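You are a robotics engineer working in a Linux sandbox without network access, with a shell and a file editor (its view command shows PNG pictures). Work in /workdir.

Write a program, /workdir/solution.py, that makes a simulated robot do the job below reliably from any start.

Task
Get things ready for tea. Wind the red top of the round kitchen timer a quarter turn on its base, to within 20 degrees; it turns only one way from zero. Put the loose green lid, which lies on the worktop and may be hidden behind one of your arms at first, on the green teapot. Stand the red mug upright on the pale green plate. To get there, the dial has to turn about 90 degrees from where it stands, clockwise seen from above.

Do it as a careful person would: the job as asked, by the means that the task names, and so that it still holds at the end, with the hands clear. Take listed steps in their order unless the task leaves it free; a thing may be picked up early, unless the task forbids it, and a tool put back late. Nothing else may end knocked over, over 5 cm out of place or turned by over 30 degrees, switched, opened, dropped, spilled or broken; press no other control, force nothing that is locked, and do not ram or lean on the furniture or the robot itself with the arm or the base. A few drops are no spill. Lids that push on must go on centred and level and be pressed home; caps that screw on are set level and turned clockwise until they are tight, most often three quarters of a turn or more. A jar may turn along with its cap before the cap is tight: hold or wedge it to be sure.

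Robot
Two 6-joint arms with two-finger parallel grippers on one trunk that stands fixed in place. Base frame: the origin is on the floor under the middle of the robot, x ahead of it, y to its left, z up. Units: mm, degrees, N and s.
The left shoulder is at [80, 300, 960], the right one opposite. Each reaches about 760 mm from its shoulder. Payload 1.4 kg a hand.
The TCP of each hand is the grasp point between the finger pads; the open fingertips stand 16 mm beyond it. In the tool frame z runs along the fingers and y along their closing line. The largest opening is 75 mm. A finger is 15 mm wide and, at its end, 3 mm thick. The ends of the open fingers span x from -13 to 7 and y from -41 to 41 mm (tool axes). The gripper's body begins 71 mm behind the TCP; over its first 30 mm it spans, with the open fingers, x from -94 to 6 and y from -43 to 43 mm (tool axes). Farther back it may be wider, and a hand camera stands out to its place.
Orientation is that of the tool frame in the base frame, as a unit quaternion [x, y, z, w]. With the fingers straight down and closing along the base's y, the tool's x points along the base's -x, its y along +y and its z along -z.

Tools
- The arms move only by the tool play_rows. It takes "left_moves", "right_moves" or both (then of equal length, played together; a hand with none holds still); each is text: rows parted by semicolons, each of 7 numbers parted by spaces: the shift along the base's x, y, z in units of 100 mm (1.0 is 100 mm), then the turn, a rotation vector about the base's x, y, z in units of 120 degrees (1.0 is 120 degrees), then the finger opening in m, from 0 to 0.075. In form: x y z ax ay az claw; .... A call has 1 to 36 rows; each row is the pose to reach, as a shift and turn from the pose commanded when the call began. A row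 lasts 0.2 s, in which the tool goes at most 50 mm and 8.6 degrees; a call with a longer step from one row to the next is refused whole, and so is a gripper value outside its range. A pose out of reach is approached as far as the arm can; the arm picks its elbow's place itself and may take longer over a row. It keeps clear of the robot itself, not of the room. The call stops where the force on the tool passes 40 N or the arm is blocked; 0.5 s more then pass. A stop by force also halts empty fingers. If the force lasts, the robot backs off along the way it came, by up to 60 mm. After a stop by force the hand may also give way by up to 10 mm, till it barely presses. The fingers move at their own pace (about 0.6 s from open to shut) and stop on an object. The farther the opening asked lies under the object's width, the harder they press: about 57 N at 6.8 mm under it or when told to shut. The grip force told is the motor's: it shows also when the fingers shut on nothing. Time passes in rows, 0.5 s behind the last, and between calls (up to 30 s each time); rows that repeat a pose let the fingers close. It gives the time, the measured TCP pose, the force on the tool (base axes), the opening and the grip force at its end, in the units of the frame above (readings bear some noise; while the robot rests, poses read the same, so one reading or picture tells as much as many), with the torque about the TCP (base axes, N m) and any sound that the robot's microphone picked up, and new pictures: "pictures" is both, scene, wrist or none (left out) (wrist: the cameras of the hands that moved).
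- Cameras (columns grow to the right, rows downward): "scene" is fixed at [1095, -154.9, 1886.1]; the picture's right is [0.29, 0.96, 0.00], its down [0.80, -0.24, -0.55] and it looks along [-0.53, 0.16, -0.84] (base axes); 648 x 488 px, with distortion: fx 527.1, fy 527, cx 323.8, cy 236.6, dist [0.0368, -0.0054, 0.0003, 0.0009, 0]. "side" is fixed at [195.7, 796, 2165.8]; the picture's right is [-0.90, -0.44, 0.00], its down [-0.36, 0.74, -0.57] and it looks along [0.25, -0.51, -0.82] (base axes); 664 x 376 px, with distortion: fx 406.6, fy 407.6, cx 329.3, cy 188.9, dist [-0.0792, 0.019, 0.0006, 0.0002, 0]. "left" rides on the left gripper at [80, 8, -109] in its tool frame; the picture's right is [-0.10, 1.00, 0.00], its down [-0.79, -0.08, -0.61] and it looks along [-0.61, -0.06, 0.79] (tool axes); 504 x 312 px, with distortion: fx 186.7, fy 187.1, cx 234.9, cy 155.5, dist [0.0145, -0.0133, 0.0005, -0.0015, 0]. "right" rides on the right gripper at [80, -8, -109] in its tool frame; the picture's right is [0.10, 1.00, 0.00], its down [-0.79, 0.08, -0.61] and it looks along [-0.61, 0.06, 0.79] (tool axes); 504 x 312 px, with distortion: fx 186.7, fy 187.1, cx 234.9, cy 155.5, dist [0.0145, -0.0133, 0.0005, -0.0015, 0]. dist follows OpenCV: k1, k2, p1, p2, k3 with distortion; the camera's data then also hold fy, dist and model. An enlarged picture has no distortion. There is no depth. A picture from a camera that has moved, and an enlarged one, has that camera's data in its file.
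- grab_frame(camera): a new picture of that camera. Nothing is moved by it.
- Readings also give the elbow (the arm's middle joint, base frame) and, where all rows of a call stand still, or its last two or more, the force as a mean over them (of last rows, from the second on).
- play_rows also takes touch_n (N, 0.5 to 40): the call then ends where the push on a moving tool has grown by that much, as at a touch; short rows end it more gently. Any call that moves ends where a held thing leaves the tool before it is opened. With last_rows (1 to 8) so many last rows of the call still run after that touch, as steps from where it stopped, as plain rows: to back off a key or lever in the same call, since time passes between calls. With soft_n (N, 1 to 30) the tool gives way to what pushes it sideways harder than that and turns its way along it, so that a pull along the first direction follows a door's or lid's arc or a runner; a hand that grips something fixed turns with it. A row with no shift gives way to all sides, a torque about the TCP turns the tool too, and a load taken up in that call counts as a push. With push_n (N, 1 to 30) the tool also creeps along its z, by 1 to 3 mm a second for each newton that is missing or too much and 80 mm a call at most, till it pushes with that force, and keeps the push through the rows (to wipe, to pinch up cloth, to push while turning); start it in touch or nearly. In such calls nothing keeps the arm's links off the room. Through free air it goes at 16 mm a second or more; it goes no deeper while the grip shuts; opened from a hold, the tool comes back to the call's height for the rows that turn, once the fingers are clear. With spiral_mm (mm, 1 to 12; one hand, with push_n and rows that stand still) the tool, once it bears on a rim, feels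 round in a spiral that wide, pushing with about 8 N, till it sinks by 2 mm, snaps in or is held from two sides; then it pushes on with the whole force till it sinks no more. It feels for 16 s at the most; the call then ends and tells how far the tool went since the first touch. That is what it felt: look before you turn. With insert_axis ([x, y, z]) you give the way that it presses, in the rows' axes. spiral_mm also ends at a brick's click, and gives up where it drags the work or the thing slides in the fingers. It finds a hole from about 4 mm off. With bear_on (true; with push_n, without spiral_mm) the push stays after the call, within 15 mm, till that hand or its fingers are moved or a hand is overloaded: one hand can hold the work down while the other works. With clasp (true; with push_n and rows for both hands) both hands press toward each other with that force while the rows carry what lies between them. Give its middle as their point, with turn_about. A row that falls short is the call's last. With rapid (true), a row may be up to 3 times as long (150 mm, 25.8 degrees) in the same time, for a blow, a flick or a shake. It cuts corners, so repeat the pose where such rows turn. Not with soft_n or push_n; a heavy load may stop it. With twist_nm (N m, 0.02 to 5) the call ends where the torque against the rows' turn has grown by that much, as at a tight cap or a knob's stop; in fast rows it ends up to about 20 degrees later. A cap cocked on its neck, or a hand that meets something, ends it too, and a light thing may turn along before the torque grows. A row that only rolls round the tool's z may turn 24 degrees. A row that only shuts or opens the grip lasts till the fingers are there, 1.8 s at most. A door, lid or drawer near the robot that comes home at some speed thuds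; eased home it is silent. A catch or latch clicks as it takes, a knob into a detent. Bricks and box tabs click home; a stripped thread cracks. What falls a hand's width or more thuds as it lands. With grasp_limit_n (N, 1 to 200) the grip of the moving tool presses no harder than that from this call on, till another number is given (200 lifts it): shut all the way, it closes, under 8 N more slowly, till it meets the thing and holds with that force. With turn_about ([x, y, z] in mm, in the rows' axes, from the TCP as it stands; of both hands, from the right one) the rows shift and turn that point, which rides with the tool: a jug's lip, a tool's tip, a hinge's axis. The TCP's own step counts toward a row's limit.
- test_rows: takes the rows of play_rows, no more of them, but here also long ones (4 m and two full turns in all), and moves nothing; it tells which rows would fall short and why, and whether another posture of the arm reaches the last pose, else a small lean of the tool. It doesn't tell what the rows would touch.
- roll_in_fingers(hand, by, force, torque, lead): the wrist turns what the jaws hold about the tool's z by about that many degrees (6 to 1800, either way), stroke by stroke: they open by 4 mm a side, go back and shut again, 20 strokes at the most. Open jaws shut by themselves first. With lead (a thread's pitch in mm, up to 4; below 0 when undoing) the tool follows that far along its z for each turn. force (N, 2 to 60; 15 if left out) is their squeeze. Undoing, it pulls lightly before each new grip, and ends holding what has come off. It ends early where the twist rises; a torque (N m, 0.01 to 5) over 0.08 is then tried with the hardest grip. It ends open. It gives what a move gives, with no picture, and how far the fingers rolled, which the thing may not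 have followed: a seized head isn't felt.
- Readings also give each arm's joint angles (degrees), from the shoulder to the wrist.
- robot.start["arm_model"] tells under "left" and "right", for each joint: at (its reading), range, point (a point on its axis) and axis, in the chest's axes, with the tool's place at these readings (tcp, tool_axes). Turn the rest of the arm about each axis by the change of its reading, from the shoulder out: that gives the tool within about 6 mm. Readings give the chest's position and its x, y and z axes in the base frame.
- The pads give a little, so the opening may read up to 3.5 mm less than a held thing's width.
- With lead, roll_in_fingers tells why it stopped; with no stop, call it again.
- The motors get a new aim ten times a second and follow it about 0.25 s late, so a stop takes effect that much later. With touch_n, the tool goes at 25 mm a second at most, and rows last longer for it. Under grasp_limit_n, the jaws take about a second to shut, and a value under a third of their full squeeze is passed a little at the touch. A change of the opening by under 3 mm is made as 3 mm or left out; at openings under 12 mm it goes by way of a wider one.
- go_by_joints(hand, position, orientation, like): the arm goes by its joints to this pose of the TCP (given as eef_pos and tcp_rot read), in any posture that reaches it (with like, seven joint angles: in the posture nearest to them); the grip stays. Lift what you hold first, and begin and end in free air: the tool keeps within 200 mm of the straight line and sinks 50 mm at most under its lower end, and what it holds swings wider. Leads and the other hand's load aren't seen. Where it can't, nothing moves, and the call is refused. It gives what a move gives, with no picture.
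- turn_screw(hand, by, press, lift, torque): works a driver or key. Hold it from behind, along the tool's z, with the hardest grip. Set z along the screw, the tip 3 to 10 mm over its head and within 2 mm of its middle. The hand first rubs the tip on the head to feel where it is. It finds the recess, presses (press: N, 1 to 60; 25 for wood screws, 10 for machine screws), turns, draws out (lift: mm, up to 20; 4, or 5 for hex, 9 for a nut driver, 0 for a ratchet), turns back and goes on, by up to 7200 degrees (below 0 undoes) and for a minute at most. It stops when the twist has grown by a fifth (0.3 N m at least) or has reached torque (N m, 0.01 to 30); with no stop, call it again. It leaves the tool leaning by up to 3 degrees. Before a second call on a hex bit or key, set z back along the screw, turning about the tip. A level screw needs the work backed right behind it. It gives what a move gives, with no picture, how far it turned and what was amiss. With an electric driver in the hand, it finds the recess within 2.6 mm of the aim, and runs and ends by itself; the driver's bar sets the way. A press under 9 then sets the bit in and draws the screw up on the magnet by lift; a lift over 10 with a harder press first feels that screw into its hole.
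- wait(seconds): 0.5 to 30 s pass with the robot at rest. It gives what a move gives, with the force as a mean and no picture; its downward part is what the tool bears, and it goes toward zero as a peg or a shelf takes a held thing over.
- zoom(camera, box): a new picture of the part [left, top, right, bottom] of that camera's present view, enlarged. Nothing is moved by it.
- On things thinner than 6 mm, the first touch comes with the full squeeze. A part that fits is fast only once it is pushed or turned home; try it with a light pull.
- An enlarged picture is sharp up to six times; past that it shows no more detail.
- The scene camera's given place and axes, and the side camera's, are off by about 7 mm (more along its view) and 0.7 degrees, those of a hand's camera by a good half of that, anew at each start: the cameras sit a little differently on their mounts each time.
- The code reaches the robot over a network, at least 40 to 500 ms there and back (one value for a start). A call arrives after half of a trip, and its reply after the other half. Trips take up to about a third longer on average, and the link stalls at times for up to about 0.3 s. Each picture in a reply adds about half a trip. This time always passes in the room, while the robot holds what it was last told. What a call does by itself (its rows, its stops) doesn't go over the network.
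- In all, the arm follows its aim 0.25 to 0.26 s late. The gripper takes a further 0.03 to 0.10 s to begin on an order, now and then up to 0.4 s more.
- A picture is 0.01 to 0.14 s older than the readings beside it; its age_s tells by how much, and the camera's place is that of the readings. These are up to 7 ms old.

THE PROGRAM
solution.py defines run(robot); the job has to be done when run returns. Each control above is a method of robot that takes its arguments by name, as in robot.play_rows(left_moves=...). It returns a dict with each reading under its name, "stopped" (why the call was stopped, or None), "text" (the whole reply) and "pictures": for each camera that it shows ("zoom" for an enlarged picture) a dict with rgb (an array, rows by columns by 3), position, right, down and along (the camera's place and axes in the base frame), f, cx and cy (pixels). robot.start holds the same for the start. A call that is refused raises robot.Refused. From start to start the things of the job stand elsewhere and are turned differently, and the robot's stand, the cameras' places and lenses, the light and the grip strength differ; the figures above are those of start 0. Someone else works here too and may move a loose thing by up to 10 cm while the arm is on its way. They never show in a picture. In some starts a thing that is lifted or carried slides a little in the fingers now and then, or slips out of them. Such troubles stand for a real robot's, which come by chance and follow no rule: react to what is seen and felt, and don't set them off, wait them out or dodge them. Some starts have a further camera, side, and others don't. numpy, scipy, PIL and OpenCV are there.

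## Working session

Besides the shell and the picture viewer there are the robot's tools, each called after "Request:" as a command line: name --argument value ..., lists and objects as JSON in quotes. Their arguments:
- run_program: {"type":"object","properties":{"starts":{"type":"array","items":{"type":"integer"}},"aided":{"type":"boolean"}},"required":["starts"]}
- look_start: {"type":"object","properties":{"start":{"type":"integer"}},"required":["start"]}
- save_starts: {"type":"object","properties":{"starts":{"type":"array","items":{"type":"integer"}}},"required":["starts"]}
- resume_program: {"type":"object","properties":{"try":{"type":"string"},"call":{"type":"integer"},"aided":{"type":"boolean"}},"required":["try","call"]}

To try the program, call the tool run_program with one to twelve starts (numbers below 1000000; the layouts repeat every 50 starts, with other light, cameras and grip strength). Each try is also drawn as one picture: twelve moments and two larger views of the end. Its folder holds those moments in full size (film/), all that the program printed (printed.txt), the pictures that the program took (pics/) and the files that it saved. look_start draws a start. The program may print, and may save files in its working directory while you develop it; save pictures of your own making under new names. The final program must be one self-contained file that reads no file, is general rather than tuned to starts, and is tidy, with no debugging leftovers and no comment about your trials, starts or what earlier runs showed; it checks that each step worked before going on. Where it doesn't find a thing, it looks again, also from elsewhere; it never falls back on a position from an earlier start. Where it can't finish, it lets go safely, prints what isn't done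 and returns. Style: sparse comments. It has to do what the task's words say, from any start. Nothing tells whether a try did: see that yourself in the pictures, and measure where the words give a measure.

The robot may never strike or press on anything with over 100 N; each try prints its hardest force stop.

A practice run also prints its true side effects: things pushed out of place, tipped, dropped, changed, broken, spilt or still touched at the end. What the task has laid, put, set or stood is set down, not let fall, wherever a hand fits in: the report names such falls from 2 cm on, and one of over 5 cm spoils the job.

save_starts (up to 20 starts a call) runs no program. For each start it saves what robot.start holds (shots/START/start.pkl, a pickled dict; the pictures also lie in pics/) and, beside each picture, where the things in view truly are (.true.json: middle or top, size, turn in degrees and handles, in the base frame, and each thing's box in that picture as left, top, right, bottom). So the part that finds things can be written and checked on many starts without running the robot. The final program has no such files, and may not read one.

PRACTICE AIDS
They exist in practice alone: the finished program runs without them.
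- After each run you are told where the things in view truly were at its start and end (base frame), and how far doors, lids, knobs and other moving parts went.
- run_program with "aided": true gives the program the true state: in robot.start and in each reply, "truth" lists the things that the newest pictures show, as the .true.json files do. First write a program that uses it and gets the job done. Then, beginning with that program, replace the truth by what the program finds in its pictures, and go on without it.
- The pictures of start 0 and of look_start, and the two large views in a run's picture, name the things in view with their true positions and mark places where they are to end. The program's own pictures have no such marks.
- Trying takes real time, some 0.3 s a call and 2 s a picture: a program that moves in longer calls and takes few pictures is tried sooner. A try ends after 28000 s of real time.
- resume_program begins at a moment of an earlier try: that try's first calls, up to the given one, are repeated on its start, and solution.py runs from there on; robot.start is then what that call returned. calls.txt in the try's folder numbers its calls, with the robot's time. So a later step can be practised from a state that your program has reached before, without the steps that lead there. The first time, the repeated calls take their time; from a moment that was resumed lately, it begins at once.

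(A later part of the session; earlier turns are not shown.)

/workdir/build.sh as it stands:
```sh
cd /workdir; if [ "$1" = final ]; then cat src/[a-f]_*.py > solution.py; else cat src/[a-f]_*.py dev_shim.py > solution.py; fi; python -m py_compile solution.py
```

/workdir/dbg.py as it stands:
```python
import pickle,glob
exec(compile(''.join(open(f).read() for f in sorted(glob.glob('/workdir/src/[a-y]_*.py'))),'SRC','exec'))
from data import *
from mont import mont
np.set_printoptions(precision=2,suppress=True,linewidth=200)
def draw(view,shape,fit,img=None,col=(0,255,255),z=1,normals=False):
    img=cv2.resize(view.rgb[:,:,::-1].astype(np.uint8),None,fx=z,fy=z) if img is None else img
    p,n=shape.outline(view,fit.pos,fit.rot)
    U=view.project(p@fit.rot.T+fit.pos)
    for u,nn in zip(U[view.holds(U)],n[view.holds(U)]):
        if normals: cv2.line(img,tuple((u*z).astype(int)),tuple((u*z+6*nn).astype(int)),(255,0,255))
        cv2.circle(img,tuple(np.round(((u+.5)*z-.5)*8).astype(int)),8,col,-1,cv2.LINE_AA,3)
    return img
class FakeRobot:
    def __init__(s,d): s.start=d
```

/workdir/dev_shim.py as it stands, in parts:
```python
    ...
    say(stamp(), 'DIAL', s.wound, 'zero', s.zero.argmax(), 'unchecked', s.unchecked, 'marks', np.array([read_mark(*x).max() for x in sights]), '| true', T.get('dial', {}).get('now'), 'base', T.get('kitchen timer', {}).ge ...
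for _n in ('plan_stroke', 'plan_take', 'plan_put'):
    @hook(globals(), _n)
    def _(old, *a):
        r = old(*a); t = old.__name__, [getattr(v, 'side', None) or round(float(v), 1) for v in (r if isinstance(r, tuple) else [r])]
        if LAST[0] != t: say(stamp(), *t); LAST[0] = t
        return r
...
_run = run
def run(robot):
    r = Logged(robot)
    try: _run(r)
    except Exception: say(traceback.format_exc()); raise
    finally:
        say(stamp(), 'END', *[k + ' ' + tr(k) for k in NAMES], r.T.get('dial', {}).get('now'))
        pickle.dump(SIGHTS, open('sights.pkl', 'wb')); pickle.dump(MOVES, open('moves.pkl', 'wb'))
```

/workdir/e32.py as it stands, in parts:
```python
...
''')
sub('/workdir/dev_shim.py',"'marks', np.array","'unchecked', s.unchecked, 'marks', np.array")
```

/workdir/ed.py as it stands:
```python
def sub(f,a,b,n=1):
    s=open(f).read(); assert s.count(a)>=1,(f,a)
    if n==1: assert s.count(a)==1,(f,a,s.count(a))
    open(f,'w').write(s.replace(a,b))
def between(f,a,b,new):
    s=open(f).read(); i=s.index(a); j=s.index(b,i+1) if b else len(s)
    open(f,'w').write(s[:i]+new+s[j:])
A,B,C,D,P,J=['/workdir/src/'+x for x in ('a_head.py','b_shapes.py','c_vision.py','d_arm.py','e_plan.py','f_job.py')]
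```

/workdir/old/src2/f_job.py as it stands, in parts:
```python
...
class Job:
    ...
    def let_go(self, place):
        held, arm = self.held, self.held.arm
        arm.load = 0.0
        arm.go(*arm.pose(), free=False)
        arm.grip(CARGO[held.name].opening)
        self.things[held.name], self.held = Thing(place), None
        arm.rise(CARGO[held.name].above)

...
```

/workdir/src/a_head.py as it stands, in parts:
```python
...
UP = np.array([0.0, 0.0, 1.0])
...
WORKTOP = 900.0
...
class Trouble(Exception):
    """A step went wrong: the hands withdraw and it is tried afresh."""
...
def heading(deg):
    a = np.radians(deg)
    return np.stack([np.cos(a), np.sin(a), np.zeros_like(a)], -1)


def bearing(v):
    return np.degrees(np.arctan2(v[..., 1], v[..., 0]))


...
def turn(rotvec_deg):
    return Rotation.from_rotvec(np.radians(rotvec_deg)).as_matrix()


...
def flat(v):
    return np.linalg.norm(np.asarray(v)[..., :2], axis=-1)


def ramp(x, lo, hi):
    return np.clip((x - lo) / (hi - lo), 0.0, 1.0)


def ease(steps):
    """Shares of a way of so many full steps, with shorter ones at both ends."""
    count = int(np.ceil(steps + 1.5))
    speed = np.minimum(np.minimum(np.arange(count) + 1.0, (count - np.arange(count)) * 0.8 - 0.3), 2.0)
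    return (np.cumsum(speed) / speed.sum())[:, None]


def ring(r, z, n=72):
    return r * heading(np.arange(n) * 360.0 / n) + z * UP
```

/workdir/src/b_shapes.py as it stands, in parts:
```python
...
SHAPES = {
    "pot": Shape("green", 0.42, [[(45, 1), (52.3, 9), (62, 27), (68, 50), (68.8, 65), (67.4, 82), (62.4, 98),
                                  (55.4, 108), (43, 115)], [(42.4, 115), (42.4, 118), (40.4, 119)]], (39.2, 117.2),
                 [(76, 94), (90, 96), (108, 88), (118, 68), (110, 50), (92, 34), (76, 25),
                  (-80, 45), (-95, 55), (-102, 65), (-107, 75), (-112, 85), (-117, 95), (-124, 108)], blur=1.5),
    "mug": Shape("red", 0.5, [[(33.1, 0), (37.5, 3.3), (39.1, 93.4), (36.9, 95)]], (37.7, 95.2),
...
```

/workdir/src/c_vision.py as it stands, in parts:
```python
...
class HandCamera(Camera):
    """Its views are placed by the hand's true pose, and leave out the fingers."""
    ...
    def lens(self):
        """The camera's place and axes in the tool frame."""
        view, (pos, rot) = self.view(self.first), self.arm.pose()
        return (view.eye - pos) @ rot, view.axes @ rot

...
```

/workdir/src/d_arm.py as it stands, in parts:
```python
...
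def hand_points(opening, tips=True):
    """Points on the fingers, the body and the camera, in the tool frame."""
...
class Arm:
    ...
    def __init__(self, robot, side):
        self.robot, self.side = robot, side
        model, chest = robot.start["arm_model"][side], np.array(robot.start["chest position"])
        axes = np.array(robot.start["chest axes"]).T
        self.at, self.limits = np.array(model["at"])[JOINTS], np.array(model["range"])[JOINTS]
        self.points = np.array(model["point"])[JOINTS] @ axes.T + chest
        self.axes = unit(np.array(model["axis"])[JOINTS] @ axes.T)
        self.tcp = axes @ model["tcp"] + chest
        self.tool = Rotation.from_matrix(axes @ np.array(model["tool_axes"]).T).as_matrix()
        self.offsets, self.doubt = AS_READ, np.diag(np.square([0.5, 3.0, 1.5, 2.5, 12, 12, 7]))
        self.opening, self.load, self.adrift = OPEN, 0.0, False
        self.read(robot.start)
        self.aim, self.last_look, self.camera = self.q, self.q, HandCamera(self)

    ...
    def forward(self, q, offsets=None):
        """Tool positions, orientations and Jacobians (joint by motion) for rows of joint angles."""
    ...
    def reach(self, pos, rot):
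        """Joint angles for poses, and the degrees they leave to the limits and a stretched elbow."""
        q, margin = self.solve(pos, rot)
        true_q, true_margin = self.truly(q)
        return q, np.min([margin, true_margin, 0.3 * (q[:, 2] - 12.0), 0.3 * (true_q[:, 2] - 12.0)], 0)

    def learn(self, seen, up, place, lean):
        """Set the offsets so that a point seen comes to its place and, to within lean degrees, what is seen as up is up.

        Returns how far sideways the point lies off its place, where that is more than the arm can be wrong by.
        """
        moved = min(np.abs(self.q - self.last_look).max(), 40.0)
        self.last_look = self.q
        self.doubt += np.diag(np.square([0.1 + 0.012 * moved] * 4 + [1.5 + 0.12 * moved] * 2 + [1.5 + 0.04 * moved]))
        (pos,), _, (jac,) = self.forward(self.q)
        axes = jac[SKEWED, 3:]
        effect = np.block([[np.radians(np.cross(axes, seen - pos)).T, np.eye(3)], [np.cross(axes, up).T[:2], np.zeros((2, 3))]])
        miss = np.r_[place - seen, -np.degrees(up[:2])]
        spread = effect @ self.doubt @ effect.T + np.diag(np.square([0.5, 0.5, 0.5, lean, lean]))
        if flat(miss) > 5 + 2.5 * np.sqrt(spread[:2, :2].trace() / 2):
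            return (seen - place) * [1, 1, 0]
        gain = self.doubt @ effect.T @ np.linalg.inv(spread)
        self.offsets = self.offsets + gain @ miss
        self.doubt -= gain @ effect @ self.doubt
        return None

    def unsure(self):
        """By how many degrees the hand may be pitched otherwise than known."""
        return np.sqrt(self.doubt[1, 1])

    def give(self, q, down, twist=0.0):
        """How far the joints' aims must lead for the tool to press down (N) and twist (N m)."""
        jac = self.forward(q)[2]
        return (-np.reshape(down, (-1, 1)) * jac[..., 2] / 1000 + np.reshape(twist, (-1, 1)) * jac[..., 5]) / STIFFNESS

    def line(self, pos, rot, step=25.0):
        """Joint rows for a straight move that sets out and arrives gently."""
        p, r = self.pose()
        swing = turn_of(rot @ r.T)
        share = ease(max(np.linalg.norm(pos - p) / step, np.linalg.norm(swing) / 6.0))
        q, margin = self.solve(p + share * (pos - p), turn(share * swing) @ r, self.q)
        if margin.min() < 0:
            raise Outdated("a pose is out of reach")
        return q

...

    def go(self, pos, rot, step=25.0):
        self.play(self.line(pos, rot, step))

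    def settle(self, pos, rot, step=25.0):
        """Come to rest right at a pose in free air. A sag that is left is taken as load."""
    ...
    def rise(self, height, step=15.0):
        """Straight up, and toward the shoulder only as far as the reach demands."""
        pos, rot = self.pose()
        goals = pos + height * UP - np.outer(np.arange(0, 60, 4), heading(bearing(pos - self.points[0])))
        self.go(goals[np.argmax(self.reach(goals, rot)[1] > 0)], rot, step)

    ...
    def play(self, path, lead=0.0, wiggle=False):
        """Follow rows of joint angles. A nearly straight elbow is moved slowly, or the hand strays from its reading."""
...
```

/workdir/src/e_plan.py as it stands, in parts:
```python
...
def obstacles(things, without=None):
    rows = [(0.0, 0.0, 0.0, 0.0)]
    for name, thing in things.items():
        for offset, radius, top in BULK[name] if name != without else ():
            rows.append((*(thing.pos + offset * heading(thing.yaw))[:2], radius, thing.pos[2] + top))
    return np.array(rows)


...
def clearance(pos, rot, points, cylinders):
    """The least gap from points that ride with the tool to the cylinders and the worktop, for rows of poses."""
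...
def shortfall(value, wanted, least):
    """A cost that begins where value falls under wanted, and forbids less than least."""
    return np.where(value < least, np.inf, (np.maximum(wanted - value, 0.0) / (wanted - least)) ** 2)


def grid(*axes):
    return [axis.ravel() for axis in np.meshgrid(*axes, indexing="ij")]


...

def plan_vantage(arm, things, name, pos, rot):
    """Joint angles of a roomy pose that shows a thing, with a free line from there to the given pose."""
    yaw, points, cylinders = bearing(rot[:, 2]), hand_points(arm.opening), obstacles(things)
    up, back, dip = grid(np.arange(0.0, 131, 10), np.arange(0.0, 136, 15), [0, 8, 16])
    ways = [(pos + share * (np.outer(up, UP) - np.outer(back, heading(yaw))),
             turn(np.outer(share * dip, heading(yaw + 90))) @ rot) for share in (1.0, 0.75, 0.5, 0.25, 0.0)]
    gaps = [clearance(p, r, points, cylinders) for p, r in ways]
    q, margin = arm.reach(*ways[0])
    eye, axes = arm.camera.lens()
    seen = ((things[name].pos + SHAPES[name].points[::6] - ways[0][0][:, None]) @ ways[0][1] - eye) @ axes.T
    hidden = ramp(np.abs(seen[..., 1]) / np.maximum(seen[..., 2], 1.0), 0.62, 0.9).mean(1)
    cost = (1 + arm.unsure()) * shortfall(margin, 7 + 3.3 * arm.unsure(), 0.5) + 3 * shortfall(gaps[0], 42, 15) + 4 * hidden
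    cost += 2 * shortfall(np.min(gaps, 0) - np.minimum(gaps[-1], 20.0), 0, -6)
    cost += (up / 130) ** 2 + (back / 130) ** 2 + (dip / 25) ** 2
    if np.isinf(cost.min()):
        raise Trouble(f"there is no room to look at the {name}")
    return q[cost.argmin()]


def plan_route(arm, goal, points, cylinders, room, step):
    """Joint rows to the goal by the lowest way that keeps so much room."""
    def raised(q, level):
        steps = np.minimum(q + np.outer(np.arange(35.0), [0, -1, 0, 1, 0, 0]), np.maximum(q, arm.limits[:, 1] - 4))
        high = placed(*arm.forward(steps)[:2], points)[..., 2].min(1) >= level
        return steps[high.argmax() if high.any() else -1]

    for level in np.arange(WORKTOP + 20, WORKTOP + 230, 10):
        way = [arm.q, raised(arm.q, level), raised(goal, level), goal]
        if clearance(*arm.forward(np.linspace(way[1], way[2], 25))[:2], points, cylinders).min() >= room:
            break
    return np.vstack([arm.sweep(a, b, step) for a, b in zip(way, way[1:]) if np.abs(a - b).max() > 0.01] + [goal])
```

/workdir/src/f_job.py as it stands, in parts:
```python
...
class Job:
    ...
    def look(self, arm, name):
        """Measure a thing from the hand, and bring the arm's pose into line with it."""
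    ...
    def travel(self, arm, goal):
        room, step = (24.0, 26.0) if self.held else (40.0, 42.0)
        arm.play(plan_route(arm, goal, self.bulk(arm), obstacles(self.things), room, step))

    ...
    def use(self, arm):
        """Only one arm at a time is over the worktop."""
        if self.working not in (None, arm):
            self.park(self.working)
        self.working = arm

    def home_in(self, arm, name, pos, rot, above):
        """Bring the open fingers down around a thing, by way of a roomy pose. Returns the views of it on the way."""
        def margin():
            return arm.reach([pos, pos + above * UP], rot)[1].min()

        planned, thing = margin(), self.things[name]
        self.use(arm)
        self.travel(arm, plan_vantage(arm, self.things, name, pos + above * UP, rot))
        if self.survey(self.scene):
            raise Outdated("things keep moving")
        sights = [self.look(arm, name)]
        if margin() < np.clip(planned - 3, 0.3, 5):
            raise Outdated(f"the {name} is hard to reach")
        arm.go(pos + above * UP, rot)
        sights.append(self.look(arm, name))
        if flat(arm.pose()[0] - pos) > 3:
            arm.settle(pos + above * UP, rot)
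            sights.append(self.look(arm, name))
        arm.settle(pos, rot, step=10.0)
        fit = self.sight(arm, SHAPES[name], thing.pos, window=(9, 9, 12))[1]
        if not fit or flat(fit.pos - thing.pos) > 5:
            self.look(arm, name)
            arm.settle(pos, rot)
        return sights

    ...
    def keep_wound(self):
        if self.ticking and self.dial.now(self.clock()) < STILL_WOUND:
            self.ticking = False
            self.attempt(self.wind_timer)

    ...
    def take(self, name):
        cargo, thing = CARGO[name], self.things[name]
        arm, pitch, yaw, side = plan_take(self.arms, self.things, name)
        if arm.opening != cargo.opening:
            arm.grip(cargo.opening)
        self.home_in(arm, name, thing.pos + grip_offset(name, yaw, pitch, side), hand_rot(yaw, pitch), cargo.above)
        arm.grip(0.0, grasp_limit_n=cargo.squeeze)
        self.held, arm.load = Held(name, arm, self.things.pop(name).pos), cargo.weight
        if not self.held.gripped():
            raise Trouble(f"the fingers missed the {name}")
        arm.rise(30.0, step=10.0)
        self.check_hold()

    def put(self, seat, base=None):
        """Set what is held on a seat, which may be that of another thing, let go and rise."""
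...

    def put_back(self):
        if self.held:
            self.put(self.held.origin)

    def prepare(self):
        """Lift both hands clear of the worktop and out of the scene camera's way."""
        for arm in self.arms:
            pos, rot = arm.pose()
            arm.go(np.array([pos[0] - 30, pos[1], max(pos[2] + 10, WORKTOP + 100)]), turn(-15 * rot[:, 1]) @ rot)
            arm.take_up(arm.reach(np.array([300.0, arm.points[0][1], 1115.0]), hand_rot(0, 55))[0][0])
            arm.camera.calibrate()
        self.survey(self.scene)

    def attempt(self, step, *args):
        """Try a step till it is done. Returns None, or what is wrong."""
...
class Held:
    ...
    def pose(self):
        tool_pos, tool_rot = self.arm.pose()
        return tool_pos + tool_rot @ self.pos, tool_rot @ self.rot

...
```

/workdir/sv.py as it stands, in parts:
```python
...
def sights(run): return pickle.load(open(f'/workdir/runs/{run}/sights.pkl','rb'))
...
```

```bash
cd /workdir && cat > e35.py <<'EOF'
from ed import *
sub(D,'[0.5, 3.0, 1.5, 2.5, 12, 12, 7]','[0.5, 3.0, 1.5, 2.5, 18, 18, 7]')
sub(D,'self.aim, self.last_look, self.camera = self.q, self.q, HandCamera(self)','self.aim, self.last_look, self.last_place, self.camera = self.q, self.q, None, HandCamera(self)')
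sub(D,'''        self.last_look = self.q
        self.doubt += np.diag(np.square([0.1 + 0.012 * moved] * 4 + [1.5 + 0.12 * moved] * 2 + [1.5 + 0.04 * moved]))
''','''        self.doubt += np.diag(np.square([0.1 + 0.012 * moved] * 4 + [1.5 + 0.12 * moved] * 2 + [1.5 + 0.08 * moved]))
        self.doubt[[4, 5], [4, 5]] += self.astray(place) ** 2 - self.doubt[4, 4]
        self.last_look, self.last_place = self.q, place
''')
sub(D,'''    def give(self''','''    def astray(self, place):
        """By how many mm the hand may be off sideways from things near a place. The scene camera errs by degrees."""
        return np.hypot(np.sqrt(self.doubt[4, 4]), 0.0 if self.last_place is None else 0.03 * flat(place - self.last_place))

    def give(self''')
sub(D,'The scene camera errs by degrees.','The scene camera\'s error varies.')
sub(D,'''    def line(self, pos, rot, step=25.0):
        """Joint rows for a straight move that sets out and arrives gently."""''','''    def line(self, pos, rot, step=25.0, part=1.0):
        """Joint rows for a straight move, or the first part of it, that sets out and arrives gently."""''')
sub(D,'share = ease(max(np.linalg.norm(pos - p) / step, np.linalg.norm(swing) / 6.0))','share = part * ease(part * max(np.linalg.norm(pos - p) / step, np.linalg.norm(swing) / 6.0))')
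sub(D,'''    def go(self, pos, rot, step=25.0):
        self.play(self.line(pos, rot, step))''','''    def go(self, pos, rot, step=25.0, part=1.0):
        self.play(self.line(pos, rot, step, part))''')
between(P,'def plan_vantage','def plan_route','''def plan_slide(arm, things, foot, radius):
    """The least sideways shift that brings a thing just gripped out from under what overhangs it."""
    (pos, rot), cylinders = arm.pose(), obstacles(things)
    shifts = np.vstack([ring(r, 0, 16) for r in (0, 12, 24, 36, 48, 60)])
    tall = cylinders[cylinders[:, 3] > foot[2] + 30]
    gaps = [np.min(flat((foot + share * shifts)[:, None] - tall[:, :3]) - tall[:, 2] - radius, 1, initial=10.0)
            for share in (0.0, 0.3, 1.0)]
    room = clearance(pos + shifts, rot, hand_points(arm.width, False), cylinders)
    cost = 0.2 * flat(shifts) - gaps[2] + 5 * np.maximum(gaps[0] - gaps[1], 0) + 2 * np.maximum(min(room[0], 12) - room, 0)
    return shifts[np.where(arm.reach(pos + shifts + 6 * UP, rot)[1] > 0, cost, np.inf).argmin()]


def plan_vantage(arm, things, name, pos, rot):
    """Joint angles of a roomy pose that shows a thing, with a free line from there to the given pose."""
    yaw, points, cylinders = bearing(rot[:, 2]), hand_points(arm.opening), obstacles(things)
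    up, back, dip = grid(np.arange(0.0, 181, 12), np.arange(0.0, 181, 15), [0, 8, 16, 24])
    ways = [(pos + share * (np.outer(up, UP) - np.outer(back, heading(yaw))),
             turn(np.outer(share * dip, heading(yaw + 90))) @ rot) for share in (1.0, 0.75, 0.5, 0.3, 0.15, 0.0)]
    gaps = [clearance(p, r, points, cylinders) for p, r in ways]
    q, margin = arm.reach(*ways[0])
    eye, axes = arm.camera.lens()
    rays = (things[name].pos + SHAPES[name].points[::6] - ways[0][0][:, None]) @ ways[0][1] - eye
    at_tips = eye + rays * (14.0 - eye[2]) / np.maximum(rays[..., 2:], 1.0)
    masked = (at_tips[..., 0] < 15) & (np.abs(at_tips[..., 1]) > arm.opening / 2 - 8)
    hidden = np.maximum(ramp(np.abs(rays @ axes[1]) / np.maximum(rays @ axes[2], 1.0), 0.62, 0.9), masked).mean(1)
    astray = arm.astray(things[name].pos)
    cost = (1 + arm.unsure()) * shortfall(margin, 7 + 3.3 * arm.unsure(), 0.5) + 4 * hidden
    cost += 3 * shortfall(gaps[0], 32 + 2.5 * astray, 10 + 1.5 * astray)
    cost += 2 * shortfall(np.min(gaps, 0) - np.minimum(gaps[-1], 20.0), 0, -6)
    cost += (up / 150) ** 2 + (back / 150) ** 2 + (dip / 30) ** 2
    if np.isinf(cost.min()):
        raise Trouble(f"there is no room to look at the {name}")
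    return q[cost.argmin()]


''')
sub(J,'(40.0, 42.0)','(32.0 + 1.5 * arm.astray(arm.forward(goal)[0][0]), 42.0)')
sub(J,'''        arm.go(pos + above * UP, rot)
        sights.append(self.look(arm, name))
        if flat(arm.pose()[0] - pos) > 3:
            arm.settle(pos + above * UP, rot)
            sights.append(self.look(arm, name))
''','''        for part in (0.6, 1.0) if np.linalg.norm(arm.pose()[0] - hover) > 100 else (1.0,):
            arm.go(hover, rot, part=part)
            sights.append(self.look(arm, name))
        if flat(arm.pose()[0] - pos) > 3:
            arm.settle(hover, rot)
            sights.append(self.look(arm, name))
''')
sub(J,'''            return arm.reach([pos, pos + above * UP], rot)[1].min()

        planned, thing = margin(), self.things[name]
        self.use(arm)
        self.travel(arm, plan_vantage(arm, self.things, name, pos + above * UP, rot))''','''            return arm.reach([pos, hover], rot)[1].min()

        hover = pos + above * UP
        planned, thing = margin(), self.things[name]
        self.use(arm)
        self.travel(arm, plan_vantage(arm, self.things, name, hover, rot))''')
sub(J,'''        arm.rise(30.0, step=10.0)
''','''        shift, (pos, rot) = plan_slide(arm, self.things, thing.pos, SHAPES[name].radius), arm.pose()
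        if shift.any():
            arm.go(pos + shift + 6 * UP, rot, step=8.0)
        arm.rise(30.0, step=10.0)
''')
between(J,'    def put_back','    def prepare','''    def let_go(self):
        """Set down what is still held: where it came from, or else right below."""
        if self.held:
            for place in self.held.origin, self.held.pose()[0] * [1, 1, 0] + WORKTOP * UP:
                self.attempt(lambda: self.held and self.put(place))
        if self.held:
            self.held, self.working.load = None, 0.0
            self.attempt(self.withdraw)

''')
between(J,'def run(robot)',None,'''def run(robot):
    job = Job(robot)
    job.attempt(job.prepare)
    steps = {"the timer is not wound": [job.wind_timer], "the lid is not on the teapot": [job.move_onto, "lid"],
             "the mug is not on the plate": [job.move_onto, "mug"]}
    wrong = {}
    for words in 2 * list(steps):  # a step that has failed may work once the others have made room
        if wrong.get(words, True):
            wrong[words] = job.attempt(*steps[words])
            job.let_go()
    job.keep_wound()
    job.attempt(job.use, None)
    for words, why in wrong.items():
        if why:
            print(f"Not done: {words}: {why}")
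''')
sub('/workdir/dev_shim.py',"('plan_stroke', 'plan_take', 'plan_put'):","('plan_stroke', 'plan_take', 'plan_put', 'plan_slide'):")
sub('/workdir/dev_shim.py',"(r if isinstance(r, tuple) else [r])","(r if isinstance(r, tuple) else np.atleast_1d(r))")
EOF
python e35.py && sh build.sh && python t5.py | cut -c1-200 | sed -n '1,40p'
```

```text
 0 l  46  21  52 q3 63 41 53 76 | r  44   -8  0 put   14 0 (m 28 c 46) v  60  68 q3  66  44  53| 35  49 | l  48   10  1 put   14 0 (m 25 c 72) v 120  66 q3  80  27  48| 52  59 2.5
 1 r  46  42  52 q3 80 80 86 76 | r  44  -21  0 put    6 0 (m 43 c 49) v  45  80 q3  68  78  84| 86  92 | l  27  -27  1 put   14 0 (m 19 c 97) v  75  90 q3  63  48  63| 83  90 2.4
 2 l  46  48  52 q3 47 47 58 96 | r  54   -5  0 put   20 0 (m 28 c 43) v  60  68 q3  85  70  76| 30  45 | l  48  -24 -1 put   18 0 (m 34 c 72) v 120  66 q3  82  36  53| 68  74 2.7
 3 l  46   6  52 q3 67 38 51 69 | r  44  -15  0 put   10 0 (m 39 c 49) v  60  68 q3  74  57  64| 64  72 | l  48    6  1 put   14 0 (m 27 c 72) v 120  66 q3  80  29  49| 69  75 2.5
 4 l  58  16  21 q3 60 31 45 63 | r  44  -11  0 put   15 0 (m 31 c 49) v  60  68 q3  78  63  70| 43  54 | l  33  -13 -1 put   18 0 (m 23 c 95) v  90 102 q3  81  74  85| 37  49 2.6
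 5 l  46  18  52 q3 59 30 46 72 | r  44   -7  0 put   16 0 (m 35 c 49) v  60  68 q3  73  55  63| 53  62 | l  30   -9  1 put   11 0 (m 17 c 96) v  90 102 q3  57  34  54| 44  54 2.5
 6 l  46  51  52 q3 51 59 68 105 | r  50  -11  0 put   13 0 (m 37 c 45) v 120  56 q3 102  67  74| 39  51 | l  39  -30 -1 put   16 0 (m 26 c 89) v  90  90 q3  62  32  52| 48  57 2.5
 7 l  58  30  21 q3 47 24 42 71 | r  48  -10  0 put   12 0 (m 36 c 45) v  60  68 q3  76  59  66| 40  52 | l  39  -11  1 put   13 0 (m 30 c 89) v 105  90 q3  75  49  63| 36  47 2.6
 8 l  55   6  52 q3 65 27 43 52 | r  52   -7  0 put   19 0 (m -5 c 26) v  60  68 q3  62  33  45| -3  11 | l  42   -9  1 put   35 0 (m 29 c 83) v 105  90 q3  78  53  66| 31  44 2.7
 9 l  46  23  52 q3 56 43 55 86 | r  44  -12  0 put    9 0 (m 37 c 49) v  45  68 q3  62  48  57| 59  68 | l  39  -17 -1 put   13 0 (m 29 c 89) v 105  90 q3  70  36  54| 45  54 2.5
10 l  46  32  52 q3 39 38 51 92 | r  44   -8  0 put   13 0 (m 33 c 49) v 105 128 q3  67  47  56| 47  58 | l  39  -21 -1 put   16 0 (m 27 c 89) v 105  90 q3  68  32  52| 46  55 2.5
11 l  58   3  52 q3 63 28 42 52 | r  44   -9  0 put   13 0 (m 38 c 49) v  45  68 q3  72  62  69| 62  70 | l  33  -11 -1 put    4 0 (m 21 c 95) v  90 102 q3  64  48  62| 33  47 2.6
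12 l  46  26  52 q3 53 37 50 84 | r  48  -10  0 put   14 0 (m 34 c 47) v  60  68 q3  81  65  72| 37  50 | l  30   -9  1 put   16 0 (m 19 c 96) v  75 102 q3  67  60  73| 38  49 2.6
13 l  46  25  52 q3 61 63 71 93 | r  48   -2  0 put   20 0 (m 28 c 47) v  60  68 q3  79  64  70| 30  46 | l  33    3  1 put   20 0 (m 20 c 95) v  90  90 q3  62  34  54| 46  56 2.5
14 l  46  38  52 q3 47 40 52 89 | r  46  -10  0 put   15 0 (m 32 c 48) v  60  68 q3  77  61  68| 38  51 | l  48    7  1 put   17 0 (m 33 c 72) v 120  66 q3  82  35  52| 80  86 2.1
15 r  58  45  34 q3 68 44 53 51 | r  46   -9  0 put   13 0 (m 31 c 48) v  75 116 q3  60  48  56| 36  49 | l  33  -17 -1 put    5 0 (m 22 c 95) v  90 102 q3  74  64  76| 35  48 2.6
16 l  46  -7  52 q3 93 76 83 91 | r  44  -19  0 put    8 0 (m 44 c 49) v  90 104 q3 109 106 112| 94 101 | l  27  -16  1 put   11 0 (m 24 c 97) v  75 102 q3  66  60  73| 80  86 2.3
17 l  46  36  52 q3 57 45 57 87 | r  52   -4  0 put   28 0 (m -12 c 25) v  60  68 q3  66  41  50| 12 -10 | l  51  -25 -1 put   12 0 (m 26 c 67) v 120  66 q3  80  28  48| 62  68 2.4
18 l  46   9  52 q3 64 45 56 73 | r  44   -9  0 put   12 0 (m 34 c 49) v  45 104 q3  55  55  63| 51  60 | l  39   -2  1 put   23 0 (m 28 c 89) v 105  90 q3  69  34  53| 49  57 2.4
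19 r  46  82  52 q3 40 52 62 82 | r  44    6  0 put   11 0 (m 36 c 49) v 105 104 q3  80  62  69| 57  66 | l  27  -19 -1 put    5 0 (m 14 c 97) v  90  90 q3  62  36  55| 37  49 2.3
20 l  55  -5  52 q3 92 53 61 52 | r  44    3  0 put   13 0 (m 33 c 49) v 105 116 q3  77  59  66| 47  58 | l  45  -27 -1 put   11 0 (m 30 c 77) v 105  78 q3  72  32  51| 54  62 2.5
21 l  49  34  34 q3 60 38 51 79 | r  50   -3  0 put   20 0 (m 26 c 45) v 105  56 q3  98  66  73| 28  44 | l  42   10 -1 put    2 0 (m 22 c 83) v 105  90 q3  66  34  53| 24  41 2.7
22 l  46  49  52 q3 56 64 72 110 | r  44   -4  0 put   19 0 (m 32 c 49) v  90 116 q3  85  76  82| 45  56 | l  33  -21 -1 put   23 0 (m 19 c 95) v  90  90 q3  60  32  52| 67  74 2.4
23 l  52  -8  52 q3 74 63 71 55 | r  50   -3  0 put   17 0 (m 31 c 45) v 120 116 q3  81  54  61| 33  47 | l  45    2  1 put   19 0 (m 33 c 77) v 105  78 q3  75  35  53| 55  62 2.6
24 l  52  18  34 q3 70 35 48 67 | r  44    1  0 put   16 0 (m 30 c 49) v 105 128 q3  73  58  65| 39  51 | l  36   -7 -1 put   16 0 (m 25 c 93) v  90 102 q3  80  71  82| 33  46 2.7
25 l  46  27  52 q3 58 47 57 88 | r  44   -7  0 put   13 0 (m 35 c 49) v  45  80 q3  67  59  67| 53  62 | l  45   -5  1 put   12 0 (m 31 c 77) v 105  78 q3  74  33  52| 66  72 2.3
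26 r  58  58  52 q3 67 42 51 50 | r  44   -9  0 put   13 0 (m 31 c 49) v  45  68 q3  74  64  71| 42  54 | l  39  -10  1 put   18 0 (m 30 c 89) v  90  90 q3  80  65  77| 37  49 2.7
27 l  46  37  52 q3 59 47 58 88 | r  52   -9  0 put   13 0 (m 24 c 44) v  75  92 q3  61  26  41| 37  50 | l  57  -52 -1 put   14 0 (m 27 c 56) v 135  66 q3  58  29  48| 61  67 2.5
28 l  46  49  52 q3 46 55 65 103 | r  44   -7  0 put   15 0 (m 30 c 49) v  45  80 q3  60  50  59| 40  52 | l  42  -30 -1 put    5 0 (m 31 c 83) v 105  90 q3  70  35  53| 33  46 2.5
29 l  58  13  52 q3 62 30 44 61 | r  44   -8  0 put   15 0 (m 34 c 49) v  45  68 q3  70  59  66| 50  60 | l  39  -12  1 put   14 0 (m 29 c 89) v 105  90 q3  76  51  65| 35  47 2.7
30 l  46  46  52 q3 40 51 61 101 | r  44   -7  0 put   15 0 (m 31 c 49) v  75 152 q3  57  63  70| 42  53 | l  36   -9  1 put   34 0 (m 21 c 93) v  90  90 q3  82  68  79| 27  43 2.7
31 l  46  37  52 q3 57 45 57 87 | r  52   -5  0 put   18 0 (m 23 c 44) v  60  68 q3  65  38  48| 25  43 | l  51  -26 -1 put   21 0 (m 25 c 67) v 120  78 q3  61  27  48| 36  47 2.1
32 l  55   6  34 q3 55 34 47 62 | r  44   -9  0 put   14 0 (m 33 c 49) v  60  68 q3  65  41  52| 47  58 | l  39  -12  1 put   16 0 (m 29 c 89) v  75 102 q3  64  74  84| 34  47 2.7
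33 l  46  20  52 q3 59 38 51 80 | r  44  -14  0 put   10 0 (m 38 c 49) v  45  92 q3  62  57  65| 63  71 | l  54  -13 -1 put   12 0 (m 29 c 61) v 120  78 q3  65  31  50| 96 101 2.4
34 l  46  40  52 q3 46 45 56 95 | r  46   -9  0 put   13 0 (m 29 c 48) v  60  68 q3  77  60  67| 32  47 | l  45  -28 -1 put   11 0 (m 24 c 77) v 105  78 q3  71  26  49| 56  64 2.4
35 l  46  56  52 q3 41 51 61 101 | r  48   -2  0 put   18 0 (m 32 c 47) v  60  68 q3  84  70  76| 34  48 | l  54  -32 -1 put   16 0 (m 34 c 61) v 135  78 q3  65  36  53| 60  66 2.6
36 r  58  61  52 q3 55 41 51 59 | r  54   -7  0 put    6 0 (m 31 c 24) v  45  68 q3  67  53  60| 33  47 | l  48  -19 -1 put   16 0 (m 32 c 72) v 120  78 q3  80  34  52| 54  62 2.7
37 l  46  18  52 q3 61 40 52 70 | r  44   -4  0 put   15 0 (m 34 c 49) v  75  92 q3  65  43  53| 49  59 | l  33   -6  1 put   30 0 (m 21 c 95) v  90 102 q3  58  36  55| 34  47 2.5
38 l  52  35  52 q3 47 32 46 86 | r  50  -13  0 put    9 0 (m 33 c 45) v  60  68 q3  63  35  46| 45  56 | l  39   -7  1 put   30 0 (m 26 c 89) v  90  90 q3  75  57  69| 30  44 2.7
39 l  46  11  52 q3 63 43 54 72 | r  46   -8  0 put   13 0 (m 30 c 48) v  60  68 q3  67  45  54| 33  48 | l  36   -7 -1 put   19 0 (m 26 c 93) v 105 102 q3  68  43  59| 37  49 2.7
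```

```bash
cd /workdir && sh build.sh && wc -l src/*.py solution.py && ls runs | tail -8
```

```text
    75 src/a_head.py
    99 src/b_shapes.py
   296 src/c_vision.py
   230 src/d_arm.py
   227 src/e_plan.py
   419 src/f_job.py
  1443 solution.py
  2789 total
025_start27
026_start27
027_start15
027_start16
027_start27
027_start29
027_start36
027_start7
```

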